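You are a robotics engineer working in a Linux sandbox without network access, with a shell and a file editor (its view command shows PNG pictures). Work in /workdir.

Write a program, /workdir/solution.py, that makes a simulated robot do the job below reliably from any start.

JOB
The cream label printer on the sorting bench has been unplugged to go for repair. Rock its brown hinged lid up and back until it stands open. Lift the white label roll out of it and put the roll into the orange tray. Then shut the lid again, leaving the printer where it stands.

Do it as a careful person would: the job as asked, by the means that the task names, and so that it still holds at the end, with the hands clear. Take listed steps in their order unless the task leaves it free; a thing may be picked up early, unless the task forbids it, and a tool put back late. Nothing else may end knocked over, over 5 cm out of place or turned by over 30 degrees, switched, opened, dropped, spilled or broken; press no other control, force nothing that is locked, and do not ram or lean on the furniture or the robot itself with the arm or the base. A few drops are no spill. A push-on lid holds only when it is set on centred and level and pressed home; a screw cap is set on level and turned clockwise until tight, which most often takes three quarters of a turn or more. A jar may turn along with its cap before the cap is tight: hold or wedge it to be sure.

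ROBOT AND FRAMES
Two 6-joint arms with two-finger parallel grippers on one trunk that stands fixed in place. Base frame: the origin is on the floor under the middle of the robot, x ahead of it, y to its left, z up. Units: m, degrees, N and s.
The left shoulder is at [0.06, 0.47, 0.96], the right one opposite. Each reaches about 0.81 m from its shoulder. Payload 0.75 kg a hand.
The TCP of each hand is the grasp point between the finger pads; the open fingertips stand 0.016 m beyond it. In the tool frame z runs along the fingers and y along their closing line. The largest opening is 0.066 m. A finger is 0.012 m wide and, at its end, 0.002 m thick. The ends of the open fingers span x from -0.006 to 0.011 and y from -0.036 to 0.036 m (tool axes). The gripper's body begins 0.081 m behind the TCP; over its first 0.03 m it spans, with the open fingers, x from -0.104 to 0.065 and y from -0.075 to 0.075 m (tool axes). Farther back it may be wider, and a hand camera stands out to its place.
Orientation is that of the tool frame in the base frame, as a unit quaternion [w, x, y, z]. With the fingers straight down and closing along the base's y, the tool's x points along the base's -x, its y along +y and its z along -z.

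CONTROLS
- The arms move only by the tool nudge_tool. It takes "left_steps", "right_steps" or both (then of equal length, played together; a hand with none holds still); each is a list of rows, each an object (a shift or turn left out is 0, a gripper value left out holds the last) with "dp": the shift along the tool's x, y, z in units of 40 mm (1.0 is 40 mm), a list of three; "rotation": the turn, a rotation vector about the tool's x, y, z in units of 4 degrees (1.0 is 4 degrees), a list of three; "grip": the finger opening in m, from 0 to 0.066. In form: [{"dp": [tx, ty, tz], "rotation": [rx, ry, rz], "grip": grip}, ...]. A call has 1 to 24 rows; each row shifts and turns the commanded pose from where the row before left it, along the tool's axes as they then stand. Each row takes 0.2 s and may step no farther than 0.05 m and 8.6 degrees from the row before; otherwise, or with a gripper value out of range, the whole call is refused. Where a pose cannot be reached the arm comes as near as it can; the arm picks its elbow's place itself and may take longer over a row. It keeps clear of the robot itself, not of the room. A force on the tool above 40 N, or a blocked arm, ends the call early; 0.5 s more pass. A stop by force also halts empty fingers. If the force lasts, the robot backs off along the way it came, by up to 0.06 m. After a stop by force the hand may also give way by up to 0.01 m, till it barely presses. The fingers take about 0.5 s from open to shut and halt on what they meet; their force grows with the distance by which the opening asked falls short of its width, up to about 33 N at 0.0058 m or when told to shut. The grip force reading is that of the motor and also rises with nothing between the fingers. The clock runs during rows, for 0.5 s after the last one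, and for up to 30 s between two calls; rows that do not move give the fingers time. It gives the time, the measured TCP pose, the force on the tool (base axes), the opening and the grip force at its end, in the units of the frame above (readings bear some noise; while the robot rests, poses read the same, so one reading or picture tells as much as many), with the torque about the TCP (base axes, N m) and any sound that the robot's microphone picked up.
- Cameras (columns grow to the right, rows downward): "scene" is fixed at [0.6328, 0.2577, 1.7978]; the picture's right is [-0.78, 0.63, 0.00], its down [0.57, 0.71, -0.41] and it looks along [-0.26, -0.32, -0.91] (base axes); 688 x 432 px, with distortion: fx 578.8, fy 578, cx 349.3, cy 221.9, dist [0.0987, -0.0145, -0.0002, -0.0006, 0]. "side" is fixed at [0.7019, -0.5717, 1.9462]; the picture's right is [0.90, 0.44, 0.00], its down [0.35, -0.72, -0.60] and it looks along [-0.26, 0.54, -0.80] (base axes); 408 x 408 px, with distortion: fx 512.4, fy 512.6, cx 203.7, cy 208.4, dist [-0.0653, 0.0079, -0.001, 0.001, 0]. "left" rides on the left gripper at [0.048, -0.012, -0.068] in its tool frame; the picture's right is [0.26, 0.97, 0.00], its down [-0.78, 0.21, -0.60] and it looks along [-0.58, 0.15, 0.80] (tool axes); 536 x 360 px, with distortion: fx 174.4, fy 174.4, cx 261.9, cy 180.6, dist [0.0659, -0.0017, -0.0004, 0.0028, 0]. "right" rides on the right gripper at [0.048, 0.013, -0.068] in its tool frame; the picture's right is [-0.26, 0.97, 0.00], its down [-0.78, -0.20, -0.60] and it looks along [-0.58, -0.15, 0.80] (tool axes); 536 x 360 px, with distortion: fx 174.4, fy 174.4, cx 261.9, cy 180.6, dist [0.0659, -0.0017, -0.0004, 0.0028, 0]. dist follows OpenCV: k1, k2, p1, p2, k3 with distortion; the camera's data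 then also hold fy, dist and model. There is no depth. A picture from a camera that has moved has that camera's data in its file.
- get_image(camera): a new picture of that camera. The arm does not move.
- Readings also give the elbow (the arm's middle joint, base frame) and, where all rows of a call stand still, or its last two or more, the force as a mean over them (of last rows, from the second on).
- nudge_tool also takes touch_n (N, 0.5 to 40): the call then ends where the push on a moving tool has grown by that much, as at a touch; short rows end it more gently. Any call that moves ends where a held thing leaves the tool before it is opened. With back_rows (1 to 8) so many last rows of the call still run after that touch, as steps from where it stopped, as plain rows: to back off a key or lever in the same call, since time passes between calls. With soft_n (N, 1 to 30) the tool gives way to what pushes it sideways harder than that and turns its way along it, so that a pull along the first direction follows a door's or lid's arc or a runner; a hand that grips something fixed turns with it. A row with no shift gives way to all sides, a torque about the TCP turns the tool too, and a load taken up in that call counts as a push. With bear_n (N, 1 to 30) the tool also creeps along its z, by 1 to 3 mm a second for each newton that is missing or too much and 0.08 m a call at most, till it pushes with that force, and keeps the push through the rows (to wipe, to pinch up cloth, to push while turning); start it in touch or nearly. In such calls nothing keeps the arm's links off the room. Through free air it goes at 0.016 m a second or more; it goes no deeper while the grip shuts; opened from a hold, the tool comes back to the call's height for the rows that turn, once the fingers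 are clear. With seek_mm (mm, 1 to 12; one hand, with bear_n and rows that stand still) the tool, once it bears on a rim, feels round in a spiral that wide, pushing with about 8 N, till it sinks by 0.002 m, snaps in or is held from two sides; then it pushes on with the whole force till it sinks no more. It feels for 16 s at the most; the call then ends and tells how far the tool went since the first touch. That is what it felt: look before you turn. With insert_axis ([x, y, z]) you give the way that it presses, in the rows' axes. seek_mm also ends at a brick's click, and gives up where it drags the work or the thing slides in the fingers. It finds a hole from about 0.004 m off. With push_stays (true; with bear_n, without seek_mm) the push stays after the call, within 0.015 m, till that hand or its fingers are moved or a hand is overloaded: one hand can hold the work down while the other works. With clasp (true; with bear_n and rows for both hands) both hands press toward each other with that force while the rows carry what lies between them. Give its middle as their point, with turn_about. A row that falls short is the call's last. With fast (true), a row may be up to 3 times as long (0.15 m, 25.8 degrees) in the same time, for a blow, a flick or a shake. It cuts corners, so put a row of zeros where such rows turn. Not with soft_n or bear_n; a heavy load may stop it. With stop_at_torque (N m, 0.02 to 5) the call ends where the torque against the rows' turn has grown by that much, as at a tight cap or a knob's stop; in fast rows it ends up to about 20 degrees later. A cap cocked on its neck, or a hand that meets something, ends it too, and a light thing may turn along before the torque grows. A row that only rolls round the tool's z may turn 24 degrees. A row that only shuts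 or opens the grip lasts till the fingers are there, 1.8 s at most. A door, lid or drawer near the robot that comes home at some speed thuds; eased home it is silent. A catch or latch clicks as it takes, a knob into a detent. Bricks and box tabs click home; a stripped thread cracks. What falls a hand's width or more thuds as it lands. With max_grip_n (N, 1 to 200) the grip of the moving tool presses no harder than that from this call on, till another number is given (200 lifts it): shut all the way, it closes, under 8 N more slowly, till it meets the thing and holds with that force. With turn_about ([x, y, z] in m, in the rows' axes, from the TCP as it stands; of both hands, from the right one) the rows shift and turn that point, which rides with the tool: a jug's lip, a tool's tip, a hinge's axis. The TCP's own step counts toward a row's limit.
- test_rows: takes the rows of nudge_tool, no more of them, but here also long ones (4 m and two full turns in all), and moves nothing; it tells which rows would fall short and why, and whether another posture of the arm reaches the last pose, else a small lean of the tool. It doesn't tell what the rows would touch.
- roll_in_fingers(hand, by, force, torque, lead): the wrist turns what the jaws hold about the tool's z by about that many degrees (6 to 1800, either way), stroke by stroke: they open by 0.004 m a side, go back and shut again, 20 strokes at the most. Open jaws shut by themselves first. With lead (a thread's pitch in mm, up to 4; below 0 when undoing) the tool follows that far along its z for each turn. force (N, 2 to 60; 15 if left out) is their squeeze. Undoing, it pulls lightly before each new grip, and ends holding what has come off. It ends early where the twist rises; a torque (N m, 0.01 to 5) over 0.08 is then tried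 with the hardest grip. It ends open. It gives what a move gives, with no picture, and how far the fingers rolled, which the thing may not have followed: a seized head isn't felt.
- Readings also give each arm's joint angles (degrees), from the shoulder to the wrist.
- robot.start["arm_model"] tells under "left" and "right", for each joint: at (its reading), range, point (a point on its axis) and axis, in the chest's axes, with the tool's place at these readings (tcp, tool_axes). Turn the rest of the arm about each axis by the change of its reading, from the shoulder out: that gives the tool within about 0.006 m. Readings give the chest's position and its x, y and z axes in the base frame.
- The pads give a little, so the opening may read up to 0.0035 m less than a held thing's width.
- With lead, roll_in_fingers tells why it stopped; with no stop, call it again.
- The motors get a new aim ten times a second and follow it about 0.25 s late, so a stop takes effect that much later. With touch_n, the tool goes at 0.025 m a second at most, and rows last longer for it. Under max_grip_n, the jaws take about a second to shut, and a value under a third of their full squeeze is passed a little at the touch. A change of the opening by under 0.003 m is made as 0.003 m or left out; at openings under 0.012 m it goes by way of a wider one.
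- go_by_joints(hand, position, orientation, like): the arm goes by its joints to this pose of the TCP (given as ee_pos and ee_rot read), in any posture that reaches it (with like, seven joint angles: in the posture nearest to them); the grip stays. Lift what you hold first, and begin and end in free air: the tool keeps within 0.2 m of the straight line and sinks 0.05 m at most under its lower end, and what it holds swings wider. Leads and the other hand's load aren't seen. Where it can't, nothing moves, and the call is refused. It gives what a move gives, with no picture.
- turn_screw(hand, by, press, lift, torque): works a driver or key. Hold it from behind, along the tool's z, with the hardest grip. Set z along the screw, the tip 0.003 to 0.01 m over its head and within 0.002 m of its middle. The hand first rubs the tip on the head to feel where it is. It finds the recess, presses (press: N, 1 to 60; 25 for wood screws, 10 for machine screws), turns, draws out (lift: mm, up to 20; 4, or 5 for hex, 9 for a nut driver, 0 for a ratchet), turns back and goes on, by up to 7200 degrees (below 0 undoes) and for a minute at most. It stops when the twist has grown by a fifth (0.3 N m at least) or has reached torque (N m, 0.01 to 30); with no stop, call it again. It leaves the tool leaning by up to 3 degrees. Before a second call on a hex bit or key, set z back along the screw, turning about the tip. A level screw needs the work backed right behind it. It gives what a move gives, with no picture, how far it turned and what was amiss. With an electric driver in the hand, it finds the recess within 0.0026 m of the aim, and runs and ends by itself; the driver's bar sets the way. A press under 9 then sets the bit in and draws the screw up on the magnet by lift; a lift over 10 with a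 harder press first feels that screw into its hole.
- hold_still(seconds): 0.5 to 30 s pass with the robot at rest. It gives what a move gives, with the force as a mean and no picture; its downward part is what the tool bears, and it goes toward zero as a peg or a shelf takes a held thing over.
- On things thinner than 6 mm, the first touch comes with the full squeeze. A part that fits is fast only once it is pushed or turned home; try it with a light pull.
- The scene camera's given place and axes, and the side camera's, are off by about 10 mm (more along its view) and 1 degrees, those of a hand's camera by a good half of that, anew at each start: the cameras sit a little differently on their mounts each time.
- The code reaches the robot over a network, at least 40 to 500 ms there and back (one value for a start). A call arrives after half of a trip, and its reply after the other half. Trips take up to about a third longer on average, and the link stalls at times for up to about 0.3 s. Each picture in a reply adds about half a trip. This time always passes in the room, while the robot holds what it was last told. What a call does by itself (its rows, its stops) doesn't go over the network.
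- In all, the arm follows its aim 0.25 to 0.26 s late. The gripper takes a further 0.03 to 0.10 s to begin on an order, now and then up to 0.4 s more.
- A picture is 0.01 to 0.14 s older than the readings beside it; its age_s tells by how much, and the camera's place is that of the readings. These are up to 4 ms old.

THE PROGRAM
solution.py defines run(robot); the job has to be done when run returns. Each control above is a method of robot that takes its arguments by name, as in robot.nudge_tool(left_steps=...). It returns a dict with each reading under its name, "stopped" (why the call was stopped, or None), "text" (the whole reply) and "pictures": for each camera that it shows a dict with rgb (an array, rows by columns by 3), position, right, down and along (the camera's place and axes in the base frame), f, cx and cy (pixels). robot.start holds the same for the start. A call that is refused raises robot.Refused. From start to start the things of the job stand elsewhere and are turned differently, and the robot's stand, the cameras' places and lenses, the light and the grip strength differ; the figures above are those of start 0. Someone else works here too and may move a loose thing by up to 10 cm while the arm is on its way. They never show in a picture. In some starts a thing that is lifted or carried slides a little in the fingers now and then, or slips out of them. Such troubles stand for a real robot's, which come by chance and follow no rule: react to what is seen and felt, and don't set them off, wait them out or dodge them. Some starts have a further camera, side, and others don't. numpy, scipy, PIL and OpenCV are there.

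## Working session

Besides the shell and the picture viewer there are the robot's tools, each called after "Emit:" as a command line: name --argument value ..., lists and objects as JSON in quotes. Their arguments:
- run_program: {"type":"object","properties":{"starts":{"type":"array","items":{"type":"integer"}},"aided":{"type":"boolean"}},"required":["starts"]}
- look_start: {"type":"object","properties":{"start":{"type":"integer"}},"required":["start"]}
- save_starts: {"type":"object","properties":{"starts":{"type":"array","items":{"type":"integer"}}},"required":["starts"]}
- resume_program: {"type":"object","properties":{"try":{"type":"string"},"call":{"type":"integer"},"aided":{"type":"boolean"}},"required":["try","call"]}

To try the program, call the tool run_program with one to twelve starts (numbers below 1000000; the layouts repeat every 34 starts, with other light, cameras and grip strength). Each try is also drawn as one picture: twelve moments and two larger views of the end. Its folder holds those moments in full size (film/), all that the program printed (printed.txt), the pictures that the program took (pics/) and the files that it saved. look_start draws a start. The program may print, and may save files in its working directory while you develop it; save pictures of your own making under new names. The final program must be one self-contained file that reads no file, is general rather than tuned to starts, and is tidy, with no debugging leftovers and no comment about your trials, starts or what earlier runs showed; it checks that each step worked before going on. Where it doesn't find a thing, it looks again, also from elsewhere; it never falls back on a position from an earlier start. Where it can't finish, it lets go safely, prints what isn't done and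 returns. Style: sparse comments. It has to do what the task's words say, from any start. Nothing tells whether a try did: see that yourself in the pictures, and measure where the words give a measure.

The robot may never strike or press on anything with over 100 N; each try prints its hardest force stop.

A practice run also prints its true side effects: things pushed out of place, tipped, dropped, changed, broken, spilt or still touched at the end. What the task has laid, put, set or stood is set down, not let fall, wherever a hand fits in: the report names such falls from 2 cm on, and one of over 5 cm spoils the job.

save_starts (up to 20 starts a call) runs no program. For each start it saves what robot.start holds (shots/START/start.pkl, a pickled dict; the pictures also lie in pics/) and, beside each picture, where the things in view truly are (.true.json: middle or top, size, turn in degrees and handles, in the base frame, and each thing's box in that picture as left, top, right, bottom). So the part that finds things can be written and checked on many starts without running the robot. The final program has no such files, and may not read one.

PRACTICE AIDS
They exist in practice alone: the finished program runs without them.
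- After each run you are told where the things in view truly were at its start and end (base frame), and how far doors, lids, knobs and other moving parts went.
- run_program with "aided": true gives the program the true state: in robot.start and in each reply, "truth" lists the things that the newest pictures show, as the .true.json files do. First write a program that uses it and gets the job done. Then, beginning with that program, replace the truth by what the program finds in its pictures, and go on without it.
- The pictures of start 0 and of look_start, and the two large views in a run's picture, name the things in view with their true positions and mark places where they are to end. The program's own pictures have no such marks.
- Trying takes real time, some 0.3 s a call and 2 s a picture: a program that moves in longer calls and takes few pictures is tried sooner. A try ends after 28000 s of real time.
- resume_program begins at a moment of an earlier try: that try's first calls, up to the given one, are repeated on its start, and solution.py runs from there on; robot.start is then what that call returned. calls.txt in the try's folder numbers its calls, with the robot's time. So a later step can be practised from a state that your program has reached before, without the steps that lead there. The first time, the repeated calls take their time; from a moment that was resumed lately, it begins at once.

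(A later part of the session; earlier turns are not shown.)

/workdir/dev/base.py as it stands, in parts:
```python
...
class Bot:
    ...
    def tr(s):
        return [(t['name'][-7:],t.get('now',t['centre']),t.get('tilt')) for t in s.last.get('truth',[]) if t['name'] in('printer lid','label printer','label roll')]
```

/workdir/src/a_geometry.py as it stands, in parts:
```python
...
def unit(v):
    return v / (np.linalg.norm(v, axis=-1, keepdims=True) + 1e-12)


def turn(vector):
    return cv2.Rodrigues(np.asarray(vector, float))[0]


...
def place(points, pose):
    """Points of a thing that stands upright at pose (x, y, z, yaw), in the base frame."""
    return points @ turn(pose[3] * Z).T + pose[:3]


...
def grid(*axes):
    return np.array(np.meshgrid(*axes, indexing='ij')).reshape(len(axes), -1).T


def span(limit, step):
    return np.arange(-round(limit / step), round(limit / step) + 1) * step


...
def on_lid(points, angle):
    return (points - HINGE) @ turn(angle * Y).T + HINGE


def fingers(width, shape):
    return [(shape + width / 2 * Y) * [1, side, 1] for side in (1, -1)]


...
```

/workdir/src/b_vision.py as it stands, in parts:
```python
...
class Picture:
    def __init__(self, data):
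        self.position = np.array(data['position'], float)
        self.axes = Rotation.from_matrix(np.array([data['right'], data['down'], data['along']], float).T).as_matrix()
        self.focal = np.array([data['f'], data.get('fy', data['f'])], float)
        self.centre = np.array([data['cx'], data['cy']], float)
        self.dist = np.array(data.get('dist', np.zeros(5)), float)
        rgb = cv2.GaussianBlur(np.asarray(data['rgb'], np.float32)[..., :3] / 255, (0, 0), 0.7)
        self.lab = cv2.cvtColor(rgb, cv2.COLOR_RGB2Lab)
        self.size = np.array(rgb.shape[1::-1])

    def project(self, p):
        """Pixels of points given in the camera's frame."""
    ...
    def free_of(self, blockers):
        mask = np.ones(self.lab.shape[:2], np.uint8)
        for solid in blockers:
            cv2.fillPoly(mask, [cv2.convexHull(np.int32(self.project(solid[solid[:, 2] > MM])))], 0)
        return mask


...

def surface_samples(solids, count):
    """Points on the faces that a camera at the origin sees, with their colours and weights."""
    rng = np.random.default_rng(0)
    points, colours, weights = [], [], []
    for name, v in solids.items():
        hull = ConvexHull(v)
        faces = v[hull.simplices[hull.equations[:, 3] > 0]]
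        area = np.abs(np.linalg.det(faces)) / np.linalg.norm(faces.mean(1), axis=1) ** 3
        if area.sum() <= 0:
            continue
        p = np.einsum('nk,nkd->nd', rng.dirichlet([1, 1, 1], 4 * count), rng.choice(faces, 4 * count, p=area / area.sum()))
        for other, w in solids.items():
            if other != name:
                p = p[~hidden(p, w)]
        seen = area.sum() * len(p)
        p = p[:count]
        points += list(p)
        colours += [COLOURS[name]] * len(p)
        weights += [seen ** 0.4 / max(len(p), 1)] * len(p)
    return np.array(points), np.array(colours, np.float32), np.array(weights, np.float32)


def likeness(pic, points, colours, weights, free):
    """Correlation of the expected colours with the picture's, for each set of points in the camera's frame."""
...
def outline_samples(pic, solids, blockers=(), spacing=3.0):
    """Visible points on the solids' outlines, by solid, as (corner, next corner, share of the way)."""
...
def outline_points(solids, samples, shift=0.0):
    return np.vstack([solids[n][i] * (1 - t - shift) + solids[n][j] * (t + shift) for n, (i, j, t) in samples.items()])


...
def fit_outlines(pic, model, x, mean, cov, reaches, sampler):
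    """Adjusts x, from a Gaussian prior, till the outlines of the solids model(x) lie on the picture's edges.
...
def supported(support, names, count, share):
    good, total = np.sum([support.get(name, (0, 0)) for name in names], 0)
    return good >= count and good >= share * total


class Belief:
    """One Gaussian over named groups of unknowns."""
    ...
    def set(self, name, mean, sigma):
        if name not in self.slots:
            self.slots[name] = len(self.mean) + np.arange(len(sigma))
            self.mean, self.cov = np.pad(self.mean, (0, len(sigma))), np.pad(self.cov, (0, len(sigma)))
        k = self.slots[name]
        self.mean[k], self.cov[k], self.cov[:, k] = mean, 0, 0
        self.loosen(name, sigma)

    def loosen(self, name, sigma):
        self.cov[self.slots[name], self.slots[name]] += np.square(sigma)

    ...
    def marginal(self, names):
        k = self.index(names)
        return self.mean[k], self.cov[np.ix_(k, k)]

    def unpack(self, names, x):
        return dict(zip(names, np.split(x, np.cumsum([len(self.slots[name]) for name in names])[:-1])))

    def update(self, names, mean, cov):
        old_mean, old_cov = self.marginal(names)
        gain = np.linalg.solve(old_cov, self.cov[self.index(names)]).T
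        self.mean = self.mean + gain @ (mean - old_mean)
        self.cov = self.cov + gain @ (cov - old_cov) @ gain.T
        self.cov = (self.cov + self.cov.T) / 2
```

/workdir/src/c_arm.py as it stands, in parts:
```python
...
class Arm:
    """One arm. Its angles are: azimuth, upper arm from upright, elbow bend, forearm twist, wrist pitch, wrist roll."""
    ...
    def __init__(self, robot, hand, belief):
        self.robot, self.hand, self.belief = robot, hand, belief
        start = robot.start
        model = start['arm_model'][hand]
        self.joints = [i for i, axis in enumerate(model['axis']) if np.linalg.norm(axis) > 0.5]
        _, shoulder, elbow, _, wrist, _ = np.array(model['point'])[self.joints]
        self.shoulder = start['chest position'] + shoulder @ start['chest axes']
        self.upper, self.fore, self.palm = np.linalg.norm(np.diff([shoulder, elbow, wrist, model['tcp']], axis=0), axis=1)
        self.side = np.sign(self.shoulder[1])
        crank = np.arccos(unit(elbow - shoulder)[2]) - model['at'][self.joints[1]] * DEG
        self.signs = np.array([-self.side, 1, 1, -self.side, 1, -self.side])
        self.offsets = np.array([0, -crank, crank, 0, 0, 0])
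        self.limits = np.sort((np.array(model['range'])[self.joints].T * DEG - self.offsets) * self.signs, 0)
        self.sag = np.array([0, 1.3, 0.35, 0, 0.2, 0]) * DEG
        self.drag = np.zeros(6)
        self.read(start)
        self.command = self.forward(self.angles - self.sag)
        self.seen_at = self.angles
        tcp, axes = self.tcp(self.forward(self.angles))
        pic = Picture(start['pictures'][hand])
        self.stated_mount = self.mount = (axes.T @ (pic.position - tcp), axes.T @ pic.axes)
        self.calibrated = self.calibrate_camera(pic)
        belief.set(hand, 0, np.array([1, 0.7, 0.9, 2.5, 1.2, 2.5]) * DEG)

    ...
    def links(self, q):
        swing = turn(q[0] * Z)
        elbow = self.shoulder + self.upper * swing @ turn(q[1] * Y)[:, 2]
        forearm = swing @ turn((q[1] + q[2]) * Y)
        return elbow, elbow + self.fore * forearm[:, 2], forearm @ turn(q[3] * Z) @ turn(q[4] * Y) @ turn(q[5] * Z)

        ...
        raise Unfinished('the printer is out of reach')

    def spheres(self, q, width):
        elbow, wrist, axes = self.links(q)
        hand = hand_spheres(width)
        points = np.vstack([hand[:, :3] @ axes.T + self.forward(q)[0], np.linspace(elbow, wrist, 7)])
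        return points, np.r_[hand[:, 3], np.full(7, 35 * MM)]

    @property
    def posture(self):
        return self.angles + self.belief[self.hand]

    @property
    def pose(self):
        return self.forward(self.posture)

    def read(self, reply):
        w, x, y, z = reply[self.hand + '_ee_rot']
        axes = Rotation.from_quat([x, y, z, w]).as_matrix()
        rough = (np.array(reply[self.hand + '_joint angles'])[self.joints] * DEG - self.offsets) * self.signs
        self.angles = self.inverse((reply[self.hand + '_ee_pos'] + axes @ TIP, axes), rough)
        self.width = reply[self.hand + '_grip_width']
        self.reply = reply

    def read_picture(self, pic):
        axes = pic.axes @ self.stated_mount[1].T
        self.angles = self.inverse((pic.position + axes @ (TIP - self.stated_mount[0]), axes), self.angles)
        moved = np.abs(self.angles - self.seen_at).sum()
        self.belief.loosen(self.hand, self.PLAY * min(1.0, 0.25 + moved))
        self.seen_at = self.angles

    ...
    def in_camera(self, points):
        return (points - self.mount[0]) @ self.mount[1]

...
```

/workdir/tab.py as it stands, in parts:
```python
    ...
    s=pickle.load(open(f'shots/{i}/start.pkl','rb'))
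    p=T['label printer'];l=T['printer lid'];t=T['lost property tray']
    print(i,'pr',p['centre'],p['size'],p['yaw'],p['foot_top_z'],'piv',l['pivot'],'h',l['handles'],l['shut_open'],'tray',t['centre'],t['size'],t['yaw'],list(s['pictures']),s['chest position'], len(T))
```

View /workdir/start0/pics/000_scene.png

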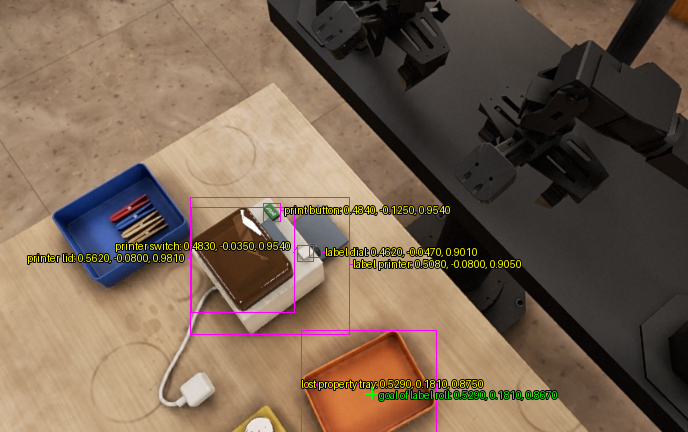

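```bash
cd /workdir && cat > src/d_scene.py <<'EOF'


# ---------------------------------------------------------------- what is where

class Scene:
    """The things' poses, kept up to date from pictures."""

    PARTS = {'printer': ('body', 'lid', 'plate'), 'tray': ('tray',), 'roll': ('roll',)}

    def __init__(self, robot):
        self.robot, self.belief = robot, Belief()
        self.arms = {hand: Arm(robot, hand, self.belief) for hand in HANDS}
        self.cameras = [name for name in robot.start['pictures'] if name not in HANDS]
        for camera in self.cameras:
            self.belief.set(camera, 0, [0.7 * DEG] * 3 + [7 * MM, 7 * MM, 12 * MM])
        self.belief.set('lid', 0, [0.1 * DEG])
        self.belief.set('printer', [0, 0, BENCH + PRINTER_HEIGHT, 0], [1, 1, 3 * MM, 3])
        self.belief.set('tray', [0, 0, BENCH, 0], [1, 1, 3 * MM, 3])
        self.belief.set('well', ROLL_IN_WELL, np.array([5, 2.5, 1.5]) * MM)
        self.found = set()

    @property
    def printer(self):
        return self.belief['printer']

    @property
    def tray(self):
        return self.belief['tray']

    @property
    def lid(self):
        return self.belief['lid'][0]

    def snap(self, camera):
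        pic = Picture(camera, self.robot.get_image(camera=camera)['pictures'][camera])
        if camera in HANDS:
            self.arms[camera].read_picture(pic)
        return pic

    def viewpoint(self, pic, error=None):
        error = self.belief[pic.camera] if error is None else error
        if pic.camera in HANDS:
            return self.arms[pic.camera].camera(error)
        return pic.position + pic.axes @ error[3:], pic.axes @ turn(error[:3])

    def blockers(self, pic):
        """The robot's own parts that may stand in the view, in the camera's frame."""
        origin, axes = self.viewpoint(pic)
        solids = [(v - origin) @ axes for arm in self.arms.values() if arm.hand != pic.camera for v in arm.solids()]
        if pic.camera in HANDS:
            arm = self.arms[pic.camera]
            solids += [arm.in_camera(v) for shape in (FINGER, FINGER_ROOT) for v in fingers(arm.width, shape)]
        return [v for v in solids if (v[:, 2] > MM).sum() > 3]

    @staticmethod
    def shape(thing, state):
        if thing == 'tray':
            return {'tray': TRAY}
        return BODY | {name: on_lid(v, state['lid'][0]) for name, v in LID.items()}

    def search(self, pic, thing, poses, state=None):
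        """Colour likeness of the thing at each of the poses."""
        origin, axes = self.viewpoint(pic)
        free, scores = pic.free_of(self.blockers(pic)), np.zeros(len(poses))
        shape = self.shape(thing, state or self.belief)
        for yaw in np.unique(poses[:, 3]):
            chosen = poses[:, 3] == yaw
            middle = poses[chosen].mean(0)
            solids = {name: place(v, middle) - origin for name, v in shape.items()}
            points, colours, weights = surface_samples(solids, 40, BENCH - origin[2])
            scores[chosen] = likeness(pic, (points + (poses[chosen] - middle)[:, None, :3]) @ axes, colours, weights, free)
        return scores

    def candidates(self, pic, thing, centre, reach, twist, count):
        """The likeliest poses of a thing within reach and twist of a pose."""
        step = np.clip(0.06 * np.linalg.norm(self.viewpoint(pic)[0] - centre[:3]), 8 * MM, 20 * MM)
        poses = centre + grid(span(reach, step), span(reach, step), [0], span(twist, 15 * DEG))
        scores, best = self.search(pic, thing, poses), []
        while len(best) < count and scores.max() > 0.3:
            pose = poses[scores.argmax()]
            scores[(np.linalg.norm(poses[:, :2] - pose[:2], axis=1) < 0.05) & (np.abs(poses[:, 3] - pose[3]) < 40 * DEG)] = 0
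            fine = pose + grid(*[span(step, step / 4)] * 2, [0], span(min(twist, 10 * DEG), 5 * DEG))
            near = self.search(pic, thing, fine)
            best.append((near.max(), fine[near.argmax()]))
        return [pose for _, pose in sorted(best, key=lambda b: -b[0])]

    def fit(self, pic, thing, pose, loose):
        """Fits the thing's outline from a first pose; gives a merit and the belief's update, or None."""
        names = [thing, pic.camera] + ['lid'] * (thing == 'printer')
        mean, cov = self.belief.marginal(names)
        cov = cov + np.diag(np.pad(np.square(loose), (0, len(mean) - 4)))
        blockers = self.blockers(pic)

        def model(x):
            state = self.belief.unpack(names, x)
            origin, axes = self.viewpoint(pic, state[pic.camera])
            return {name: (place(v, state[thing]) - origin) @ axes for name, v in self.shape(thing, state).items()}

        reaches = (14, 10, 7, 5, 3, 2) if pic.camera in HANDS else (6, 4, 3, 2)
        x, after, support = fit_outlines(pic, model, np.r_[pose, mean[4:]], mean, cov, reaches,
                                         lambda solids: outline_samples(pic, solids, blockers))
        surprise = (x - mean) @ np.linalg.solve(cov, x - mean)
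        debug('fit', pic, thing, model(x), blockers, support, surprise, x)
        if supported(support, self.PARTS[thing], 35, 0.45) and surprise < 50:
            return sum(good for good, _ in support.values()), (names, x, after)

    def locate(self, pic, thing):
        """Updates the thing's pose from a picture, seeking farther if it isn't where expected."""
        if thing in self.found:
            stages = [(self.belief[thing], 0.04, 0, 1, np.array([0.3 * MM, 0.3 * MM, 0.1 * MM, 0.1 * DEG])),
                      (self.belief[thing], 0.14, 45 * DEG, 3, np.array([0.06, 0.06, 0, 20 * DEG]))]
        else:
            middle = np.array([0.55, 0, self.belief[thing][2], 0])
            stages = [(middle, 0.55, np.pi / (1 + (thing == 'tray')), 4, np.zeros(4))]
        for centre, reach, twist, count, loose in stages:
            fits = [self.fit(pic, thing, pose, loose) for pose in self.candidates(pic, thing, centre, reach, twist, count)]
            if any(fits):
                self.belief.loosen(thing, loose)
                self.belief.update(*max(filter(None, fits), key=lambda f: f[0])[1])
                self.found.add(thing)
                return True
        return False
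EOF
python - <<'EOF'
import re
s=open('/workdir/src/b_vision.py').read()
s=s.replace("""    def __init__(self, data):
        self.position""","""    def __init__(self, camera, data):
        self.camera = camera
        self.position""")
s=s.replace('''def surface_samples(solids, count):
    """Points on the faces that a camera at the origin sees, with their colours and weights."""''','''def surface_samples(solids, count, floor):
    """Points that a camera at the origin sees on the solids and on the floor around, with colours and weights."""''')
s=s.replace('''    return np.array(points), np.array(colours, np.float32)''','''    corners = np.vstack(list(solids.values()))
    shadow = np.vstack([corners * floor / np.minimum(corners[:, 2:], 0.3 * floor), corners])[:, :2]
    ring = shadow[ConvexHull(shadow).vertices]
    run = np.r_[0, np.cumsum(np.linalg.norm(np.roll(ring, -1, 0) - ring, axis=1))]
    ring = np.stack([np.interp(np.linspace(0, run[-1], count), run[:-1], c, period=run[-1]) for c in ring.T], 1)
    points += list(np.c_[ring + 12 * MM * unit(ring - ring.mean(0)), np.full(count, floor)])
    colours += [COLOURS['bench']] * count
    weights += [sum(weights) / len(solids) / count] * count
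    return np.array(points), np.array(colours, np.float32)''')
open('/workdir/src/b_vision.py','w').write(s)
s=open('/workdir/src/c_arm.py').read()
s=s.replace("Picture(start['pictures'][hand])","Picture(hand, start['pictures'][hand])")
s=s.replace('''    @property
    def posture(self):''','''    def solids(self):
        """Convex solids that cover the arm as it stands."""
        elbow, wrist, axes = self.links(self.posture)
        tcp, cube = self.tcp(self.pose)[0], box(*[[-45, 45]] * 3, 20)
        parts = [np.vstack(p) for p in zip(fingers(self.width, FINGER), fingers(self.width, FINGER_ROOT))]
        parts += [box([-104, 68], [-45, 45], [-135, -60]), box([-35, 35], [-80, 80], [-200, -55])]
        limbs = [np.vstack([cube + a, cube + b]) for a, b in ((self.shoulder, elbow), (elbow, wrist))]
        return [v @ axes.T + tcp for v in parts] + limbs

    @property
    def posture(self):''')
open('/workdir/src/c_arm.py','w').write(s)
EOF
cat > dev/lib.py <<'EOF'
import pickle,types,json,glob,time,sys,os
SRC=sorted(glob.glob('/workdir/src/[a-z]_*.py'))
exec(compile(''.join(open(f).read() for f in SRC),'all.py','exec'))
open('/workdir/all.py','w').write(''.join(open(f).read() for f in SRC))
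np.set_printoptions(precision=1,suppress=True,linewidth=200)
_pi=Picture.__init__
def _init(self,camera,data): _pi(self,camera,data); self.rgb=data['rgb']
Picture.__init__=_init
FITS=[]
def debug(kind,*a):
    if kind=='fit': FITS.append(a)
def overlay(pic,solids,blockers=(),sc=3,box=None,flip=None):
    im=cv2.resize(np.ascontiguousarray(pic.rgb[...,::-1]),None,fx=sc,fy=sc,interpolation=cv2.INTER_CUBIC)
    sm=outline_samples(pic,solids,blockers,3.0)
    if sm:
        uv=pic.project(outline_points(solids,sm))
        for u in (uv+0.5)*sc-0.5: cv2.circle(im,(int(u[0]*16),int(u[1]*16)),int(6*sc),(255,0,255),-1,cv2.LINE_AA,4)
        if box is None:
            c=(uv.min(0)+uv.max(0))/2; r=(uv.max(0)-uv.min(0)).max()/2+8; box=[c[0]-r,c[1]-r,c[0]+r,c[1]+r]
    if box is None: box=[0,0,*pic.size]
    b=(np.array(box)*sc).astype(int)
    im=cv2.warpAffine(im,np.float32([[1,0,-b[0]],[0,1,-b[1]]]),(b[2]-b[0],b[3]-b[1]))
    return im[::-1,::-1].copy() if (pic.camera in HANDS if flip is None else flip) else im
def sheet(ims,cols,size,out='/workdir/pics/a.jpg',names=None):
    ims=[cv2.resize(i,size,interpolation=cv2.INTER_AREA) for i in ims]
    if names:
        for i,n in zip(ims,names): cv2.putText(i,str(n),(4,16),0,0.5,(0,255,0),1,cv2.LINE_AA)
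    while len(ims)%cols: ims.append(ims[0]*0)
    cv2.imwrite(out,np.vstack([np.hstack(ims[j:j+cols]) for j in range(0,len(ims),cols)]),[1,88])
def truth(n):
    T={}
    for f in glob.glob(f'/workdir/shots/{n}/pics/*.true.json'):
        for t in json.load(open(f))['things']: T[t['name']]=t
    p=np.r_[np.array(T['printer lid']['pivot'])-[.072,0,.003],0]; t=T['lost property tray']
    return p,np.r_[t['centre'][:2],0.86,t['yaw']*DEG]
def load(n):
    s=pickle.load(open(f'/workdir/shots/{n}/start.pkl','rb')); return types.SimpleNamespace(start=s)
EOF
cat > dev/t_survey.py <<'EOF'
exec(open('/workdir/dev/lib.py').read())
ims=[];names=[]
for n in (list(map(int,sys.argv[1:])) or range(34)):
    rob=load(n); P,T=truth(n); t0=time.time(); out=f'{n:2d} '
    for cam in('scene','side'):
        S=Scene(rob); pic=Picture(cam,rob.start['pictures'][cam])
        for th,tr in(('printer',P),('tray',T)):
            FITS.clear(); ok=S.locate(pic,th); e=S.belief[th]-tr
            if th=='tray': e[3]=(e[3]+np.pi/2)%np.pi-np.pi/2
            b=max(FITS,key=lambda f:sum(g for g,_ in f[4].values())) if FITS else None
            sp=np.sum([b[4].get(k,(0,0)) for k in S.PARTS[th]],0) if b else ''
            out+=f"|{th[0]} {'%4.0f %4.0f %5.1f'%(e[0]*1e3,e[1]*1e3,e[3]/DEG) if ok else '    ---        '} {str(sp):9s} {b[5] if b else 0:3.0f}"
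            if b and th=='tray': ims.append(overlay(pic,b[2],b[3])); names.append(f'{n}{cam}')
    print(out,[a.calibrated*1 for a in S.arms.values()],round(time.time()-t0,1))
sheet(ims[:24],6,(220,220),names=names)
EOF
export OMP_NUM_THREADS=1; python dev/t_survey.py
```

```text
Still running in the background as job /tmp/bash_jobs.1000/63f3e547a399 (pid 1846).
```

```bash
cat /tmp/bash_jobs.1000/63f3e547a399/stdout /tmp/bash_jobs.1000/63f3e547a399/stderr; top -bn1 | head -12
```

```text
 0 |p   -4   -0  -0.7 [238 248]   1|t   -0   -1  -0.8 [89 96]     1|p    2   -1   0.1 [171 179]   1|t    3    1   0.4 [69 73]     0 [1, 1] 17.8
 1 |p    8   -1   0.0 [151 183]   3|t    8   -1  -0.2 [74 75]     0|p  -15    8   0.1 [134 151]   1|t  -12    7  -0.5 [58 72]     0 [1, 1] 17.4
 2 |p   -7   -4  -0.0 [282 285]   1|t   -6   -4   0.3 [105 122]   1|p   -5   -8   0.6 [135 139]   0|t   -8   15   2.0 [40 69]     1 [1, 1] 17.4
 3 |p    3   -5  -0.6 [240 250]   1|t    8   -5  -1.5 [114 115]   0|p   -7    7   0.3 [208 209]   1|t   -7    9  -0.3 [76 89]     1 [1, 1] 17.7
 4 |p    5   -0   0.8 [137 151]   1|t    0   -2  -0.6 [66 84]     0|p    7    1  -0.3 [205 224]   0|t    8    2   0.0 [79 82]     0 [1, 1] 17.1
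 5 |p   20    4   0.1 [172 180]   1|t   21    5   0.3 [64 79]     0|p   -1   -6   0.1 [178 189]   1|t   -1   -3  -0.3 [93 99]     0 [1, 1] 18.6
 6 |p    4   -4  -0.0 [123 132]   0|t    8   -3  -0.5 [ 54 105]   0|p   12   -7  -0.2 [223 238]   1|t   15   -5  -0.0 [ 65 109]   0 [1, 1] 17.8
 7 |p   -9    3  -0.4 [228 233]   2|t   -7    3  -0.9 [106 108]   1|p    4  -12   0.3 [165 175]   0|t   -3  -11  -0.3 [42 76]     0 [1, 1] 18.1
 8 |p    3   11  -0.6 [243 262]   0|t    7   11  -0.5 [105 106]   1|p    2   -9   0.7 [132 144]   1|t    1   -6   0.7 [60 74]     1 [1, 1] 18.7
 9 |p   -1    3   1.0 [223 231]   2|t   -3    1   0.6 [ 76 104]   0|p    6   -7   0.3 [136 144]   0|t    5   -7  -0.3 [74 75]     0 [1, 1] 18.3
10 |p   -1  -11  -1.0 [215 217]   5|t    6   -5  -1.0 [109 122]   1|p   -4   -4   0.5 [214 220]   1|t   -8   -2   0.1 [87 98]     0 [1, 1] 18.3
11 |p   -4    2  -0.3 [166 182]   1|t   -2    2  -0.6 [101 111]   1|p   -3   -2   0.1 [225 243]   3|t   -5    2  -0.0 [89 94]     1 [1, 1] 18.5
12 |p   -4    1  -0.2 [227 245]   1|t   -1    1   0.2 [105 119]   0|p   -3    2  -0.4 [166 172]   0|t   -4    6  -0.1 [65 70]     1 [1, 1] 18.3
13 |p    6   10   0.7 [228 244]   1|t    4   10   1.0 [96 98]     0|p    7   -6  -0.1 [167 172]   1|t    9   -6   0.2 [57 72]     0 [1, 1] 18.5
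14 |p   -5    3   0.5 [158 175]   1|t   -4    4   0.4 [86 86]     0|p    1    0  -0.0 [195 202]   0|t   -2    2   0.1 [ 92 101]   1 [1, 1] 18.4
15 |p   -2   -1  -0.5 [223 238]   1|t    1    1  -0.4 [108 119]   1|p    2   -1   0.0 [142 150]   0|t    2    3   0.2 [68 73]     0 [1, 1] 18.7
16 |p   11    2   0.4 [212 220]   1|t   12    0  -0.1 [ 75 110]   0|p    7    3  -0.5 [153 161]   1|t    9    6  -0.9 [70 73]     1 [1, 1] 18.7
17 |p  -11   -2   0.0 [220 223]   1|t  -13   -6  -0.2 [85 86]     1|p    4   -2  -0.7 [164 185]   1|t    9   -5  -0.9 [57 74]     1 [1, 1] 19.0
18 |p   -2   -3  -0.6 [166 182]   3|t    0   -3  -0.7 [57 59]     0|p   -6   -3  -0.2 [162 170]   1|t   -2   -1  -0.4 [87 88]     0 [1, 1] 18.8
19 |p   -1    7   1.3 [217 229]   1|t  -10    7  -1.5 [ 60 103]   0|p   -3   -0  -0.2 [171 179]   0|t   -5   -3   0.5 [51 66]     0 [1, 1] 18.8
20 |p  -14   -5  -0.2 [220 236]   1|t  -12  -10  -0.4 [102 105]   1|p    0    0  -0.3 [139 155]   1|t   -0    2  -0.3 [65 65]     1 [1, 1] 19.0
21 |p    8    6  -0.5 [199 203]   1|t   13    8  -0.2 [76 79]     1|p   -3   -6   0.2 [126 145]   1|t   -4   -7   0.2 [67 70]     0 [1, 1] 18.7
22 |p   11   -6   1.3 [191 193]   1|t    6  -13   1.0 [ 96 101]   1|p  -10   10  -0.6 [135 149]   1|t   -7   11  -0.4 [50 61]     1 [1, 1] 18.1
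23 |p   21   -1   0.8 [174 180]   1|t   19   -7   0.3 [64 79]     1|p   -5   -2  -0.6 [181 197]   1|t   -0    2  -1.1 [ 74 100]   0 [1, 1] 18.4
24 |p    4   12   1.6 [123 126]   2|t   -6    7   1.2 [88 91]     0|p   -0   -5   0.2 [174 200]   1|t    2   -8   0.0 [59 75]     0 [1, 1] 17.5
25 |p   -6   -6   0.2 [216 234]   2|t   -6  -10  -0.2 [ 86 102]   0|p     ---         [35 96]     2|t    7   -9  -0.3 [63 78]     0 [1, 1] 18.3
26 |p  -14    1   0.4 [230 241]   2|t  -20  -12   0.6 [ 50 105]   1|p  -11    4  -0.4 [117 139]   0|t   -8    7  -0.3 [70 72]     1 [1, 1] 18.7
27 |p   -4  -12  -0.4 [217 222]   1|t   -2  -15  -0.4 [ 97 103]   1|p    1   -5   0.2 [139 152]   0|t    2   -3  -0.0 [76 77]     1 [1, 1] 17.6
28 |p    5    2   0.3 [197 201]   1|t    5   -0   0.1 [81 84]     0|p    5   -5  -0.3 [227 237]   1|t    6   -7  -0.4 [73 98]     0 [1, 1] 18.8
29 |p    6    5  -0.1 [209 225]   1|t    7    1  -0.5 [ 85 106]   1|p    3   10   0.0 [164 177]   1|t    5   12  -0.6 [79 82]     1 [1, 1] 18.2
30 |p   12   -4  -0.7 [169 172]   1|t   16   -4  -0.4 [65 72]     1|p    2   -2  -0.2 [168 178]   0|t    2    2   0.0 [88 94]     1 [1, 1] 17.6
31 |p  -17   -5   0.2 [169 175]   1|t  -22   -5   0.0 [103 105]   1|p   -2    0  -0.3 [161 170]   1|t   -3    5   0.3 [65 67]     1 [1, 1] 16.3
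32 |p   -5    7   0.9 [250 258]   1|t   -9    3   0.8 [ 69 105]   0|p   22   22  -1.1 [121 135]   1|t   25   25  -0.2 [46 56]     0 [1, 1] 15.9
33 |p    1    2  -0.7 [234 245]   1|t    5    3  -0.5 [ 99 107]   0|p    8   -3  -0.1 [136 144]   0|t    7   -3   0.8 [58 59]     0 [1, 1] 16.5
top - 21:52:26 up 49 min,  0 users,  load average: 0.16, 0.62, 0.48
Tasks: 79 total, 1 running, 78 sleep, 0 d-sleep, 0 stopped, 0 zombie
%Cpu(s):  0.0 us,  0.0 sy,  0.0 ni, 97.4 id,  0.0 wa,  0.0 hi,  0.0 si,  2.6 st 
MiB Mem :   3984.7 total,   3828.9 free,    252.2 used,     55.2 buff/cache     
MiB Swap:      0.0 total,      0.0 free,      0.0 used.   3732.6 avail Mem 

  PID USER      PR  NI    VIRT    RES    SHR S  %CPU  %MEM     TIME+ COMMAND
    1 root      10 -10   64780  12840   9996 S   0.0   0.3   0:10.83 process_a+
    2 root      20   0       0      0      0 S   0.0   0.0   0:00.00 kthreadd
    3 root      20   0       0      0      0 S   0.0   0.0   0:00.00 pool_work+
    4 root       0 -20       0      0      0 I   0.0   0.0   0:00.00 kworker/R+
    5 root       0 -20       0      0      0 I   0.0   0.0   0:00.00 kworker/R+
```

View /workdir/pics/a.jpg

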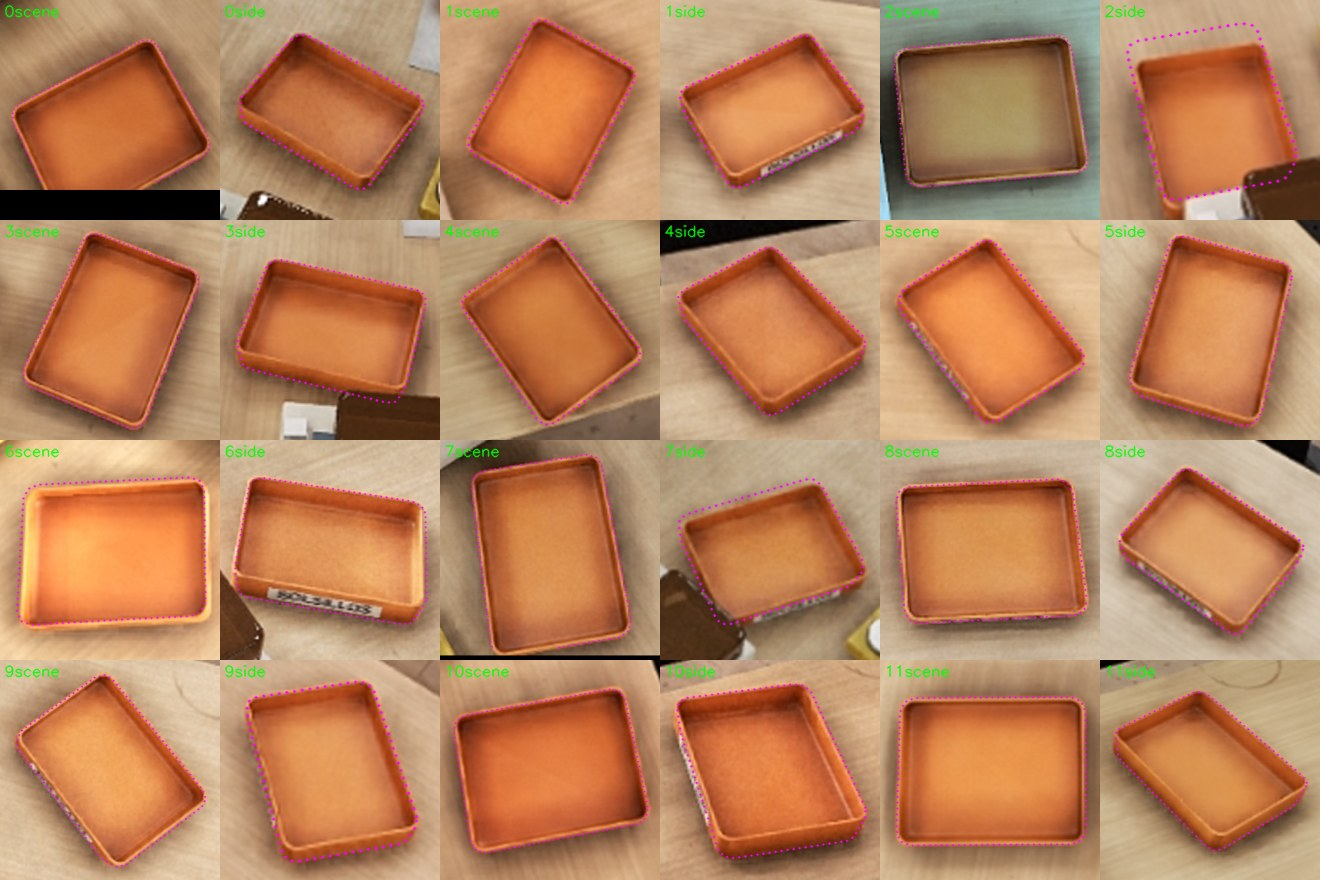

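```bash
cd /workdir && export OMP_NUM_THREADS=1; python -m cProfile -s tottime dev/t_survey.py 0 | head -24
```

```text
 0 |p   -4   -0  -0.7 [238 248]   1|t   -0   -1  -0.8 [89 96]     1|p    2   -1   0.1 [171 179]   1|t    3    1   0.4 [69 73]     0 [1, 1] 17.8
         1098658 function calls (1083153 primitive calls) in 18.678 seconds

   Ordered by: internal time

   ncalls  tottime  percall  cumtime  percall filename:lineno(function)
    69918    5.949    0.000    5.949    0.000 {method 'reduce' of 'numpy.ufunc' objects}
     2078    2.421    0.001    2.762    0.001 all.py:160(project)
    10352    2.094    0.000    2.351    0.000 all.py:189(hidden)
      468    1.610    0.003    3.456    0.007 all.py:234(<genexpr>)
      156    1.438    0.009   12.465    0.080 all.py:227(likeness)
       20    0.911    0.046   15.254    0.763 all.py:659(search)
     4576    0.594    0.000    0.597    0.000 _methods.py:98(_clip)
      156    0.349    0.002    1.793    0.011 all.py:197(surface_samples)
      486    0.340    0.001    1.299    0.003 all.py:171(shows)
      468    0.275    0.001    0.275    0.001 all.py:233(<genexpr>)
      624    0.257    0.000    3.108    0.005 all.py:235(<genexpr>)
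    67/64    0.207    0.003    0.211    0.003 {built-in method _imp.create_dynamic}
        6    0.195    0.032    0.195    0.032 {cvtColor}
      750    0.166    0.000    0.166    0.000 {method 'read' of '_io.BufferedReader' objects}
     2642    0.120    0.000    0.123    0.000 shape_base.py:380(stack)
        4    0.101    0.025    0.539    0.135 all.py:504(calibrate_camera)
      164    0.089    0.001    0.586    0.004 all.py:178(pixels)
     1958    0.086    0.000    0.086    0.000 {method 'astype' of 'numpy.ndarray' objects}
```

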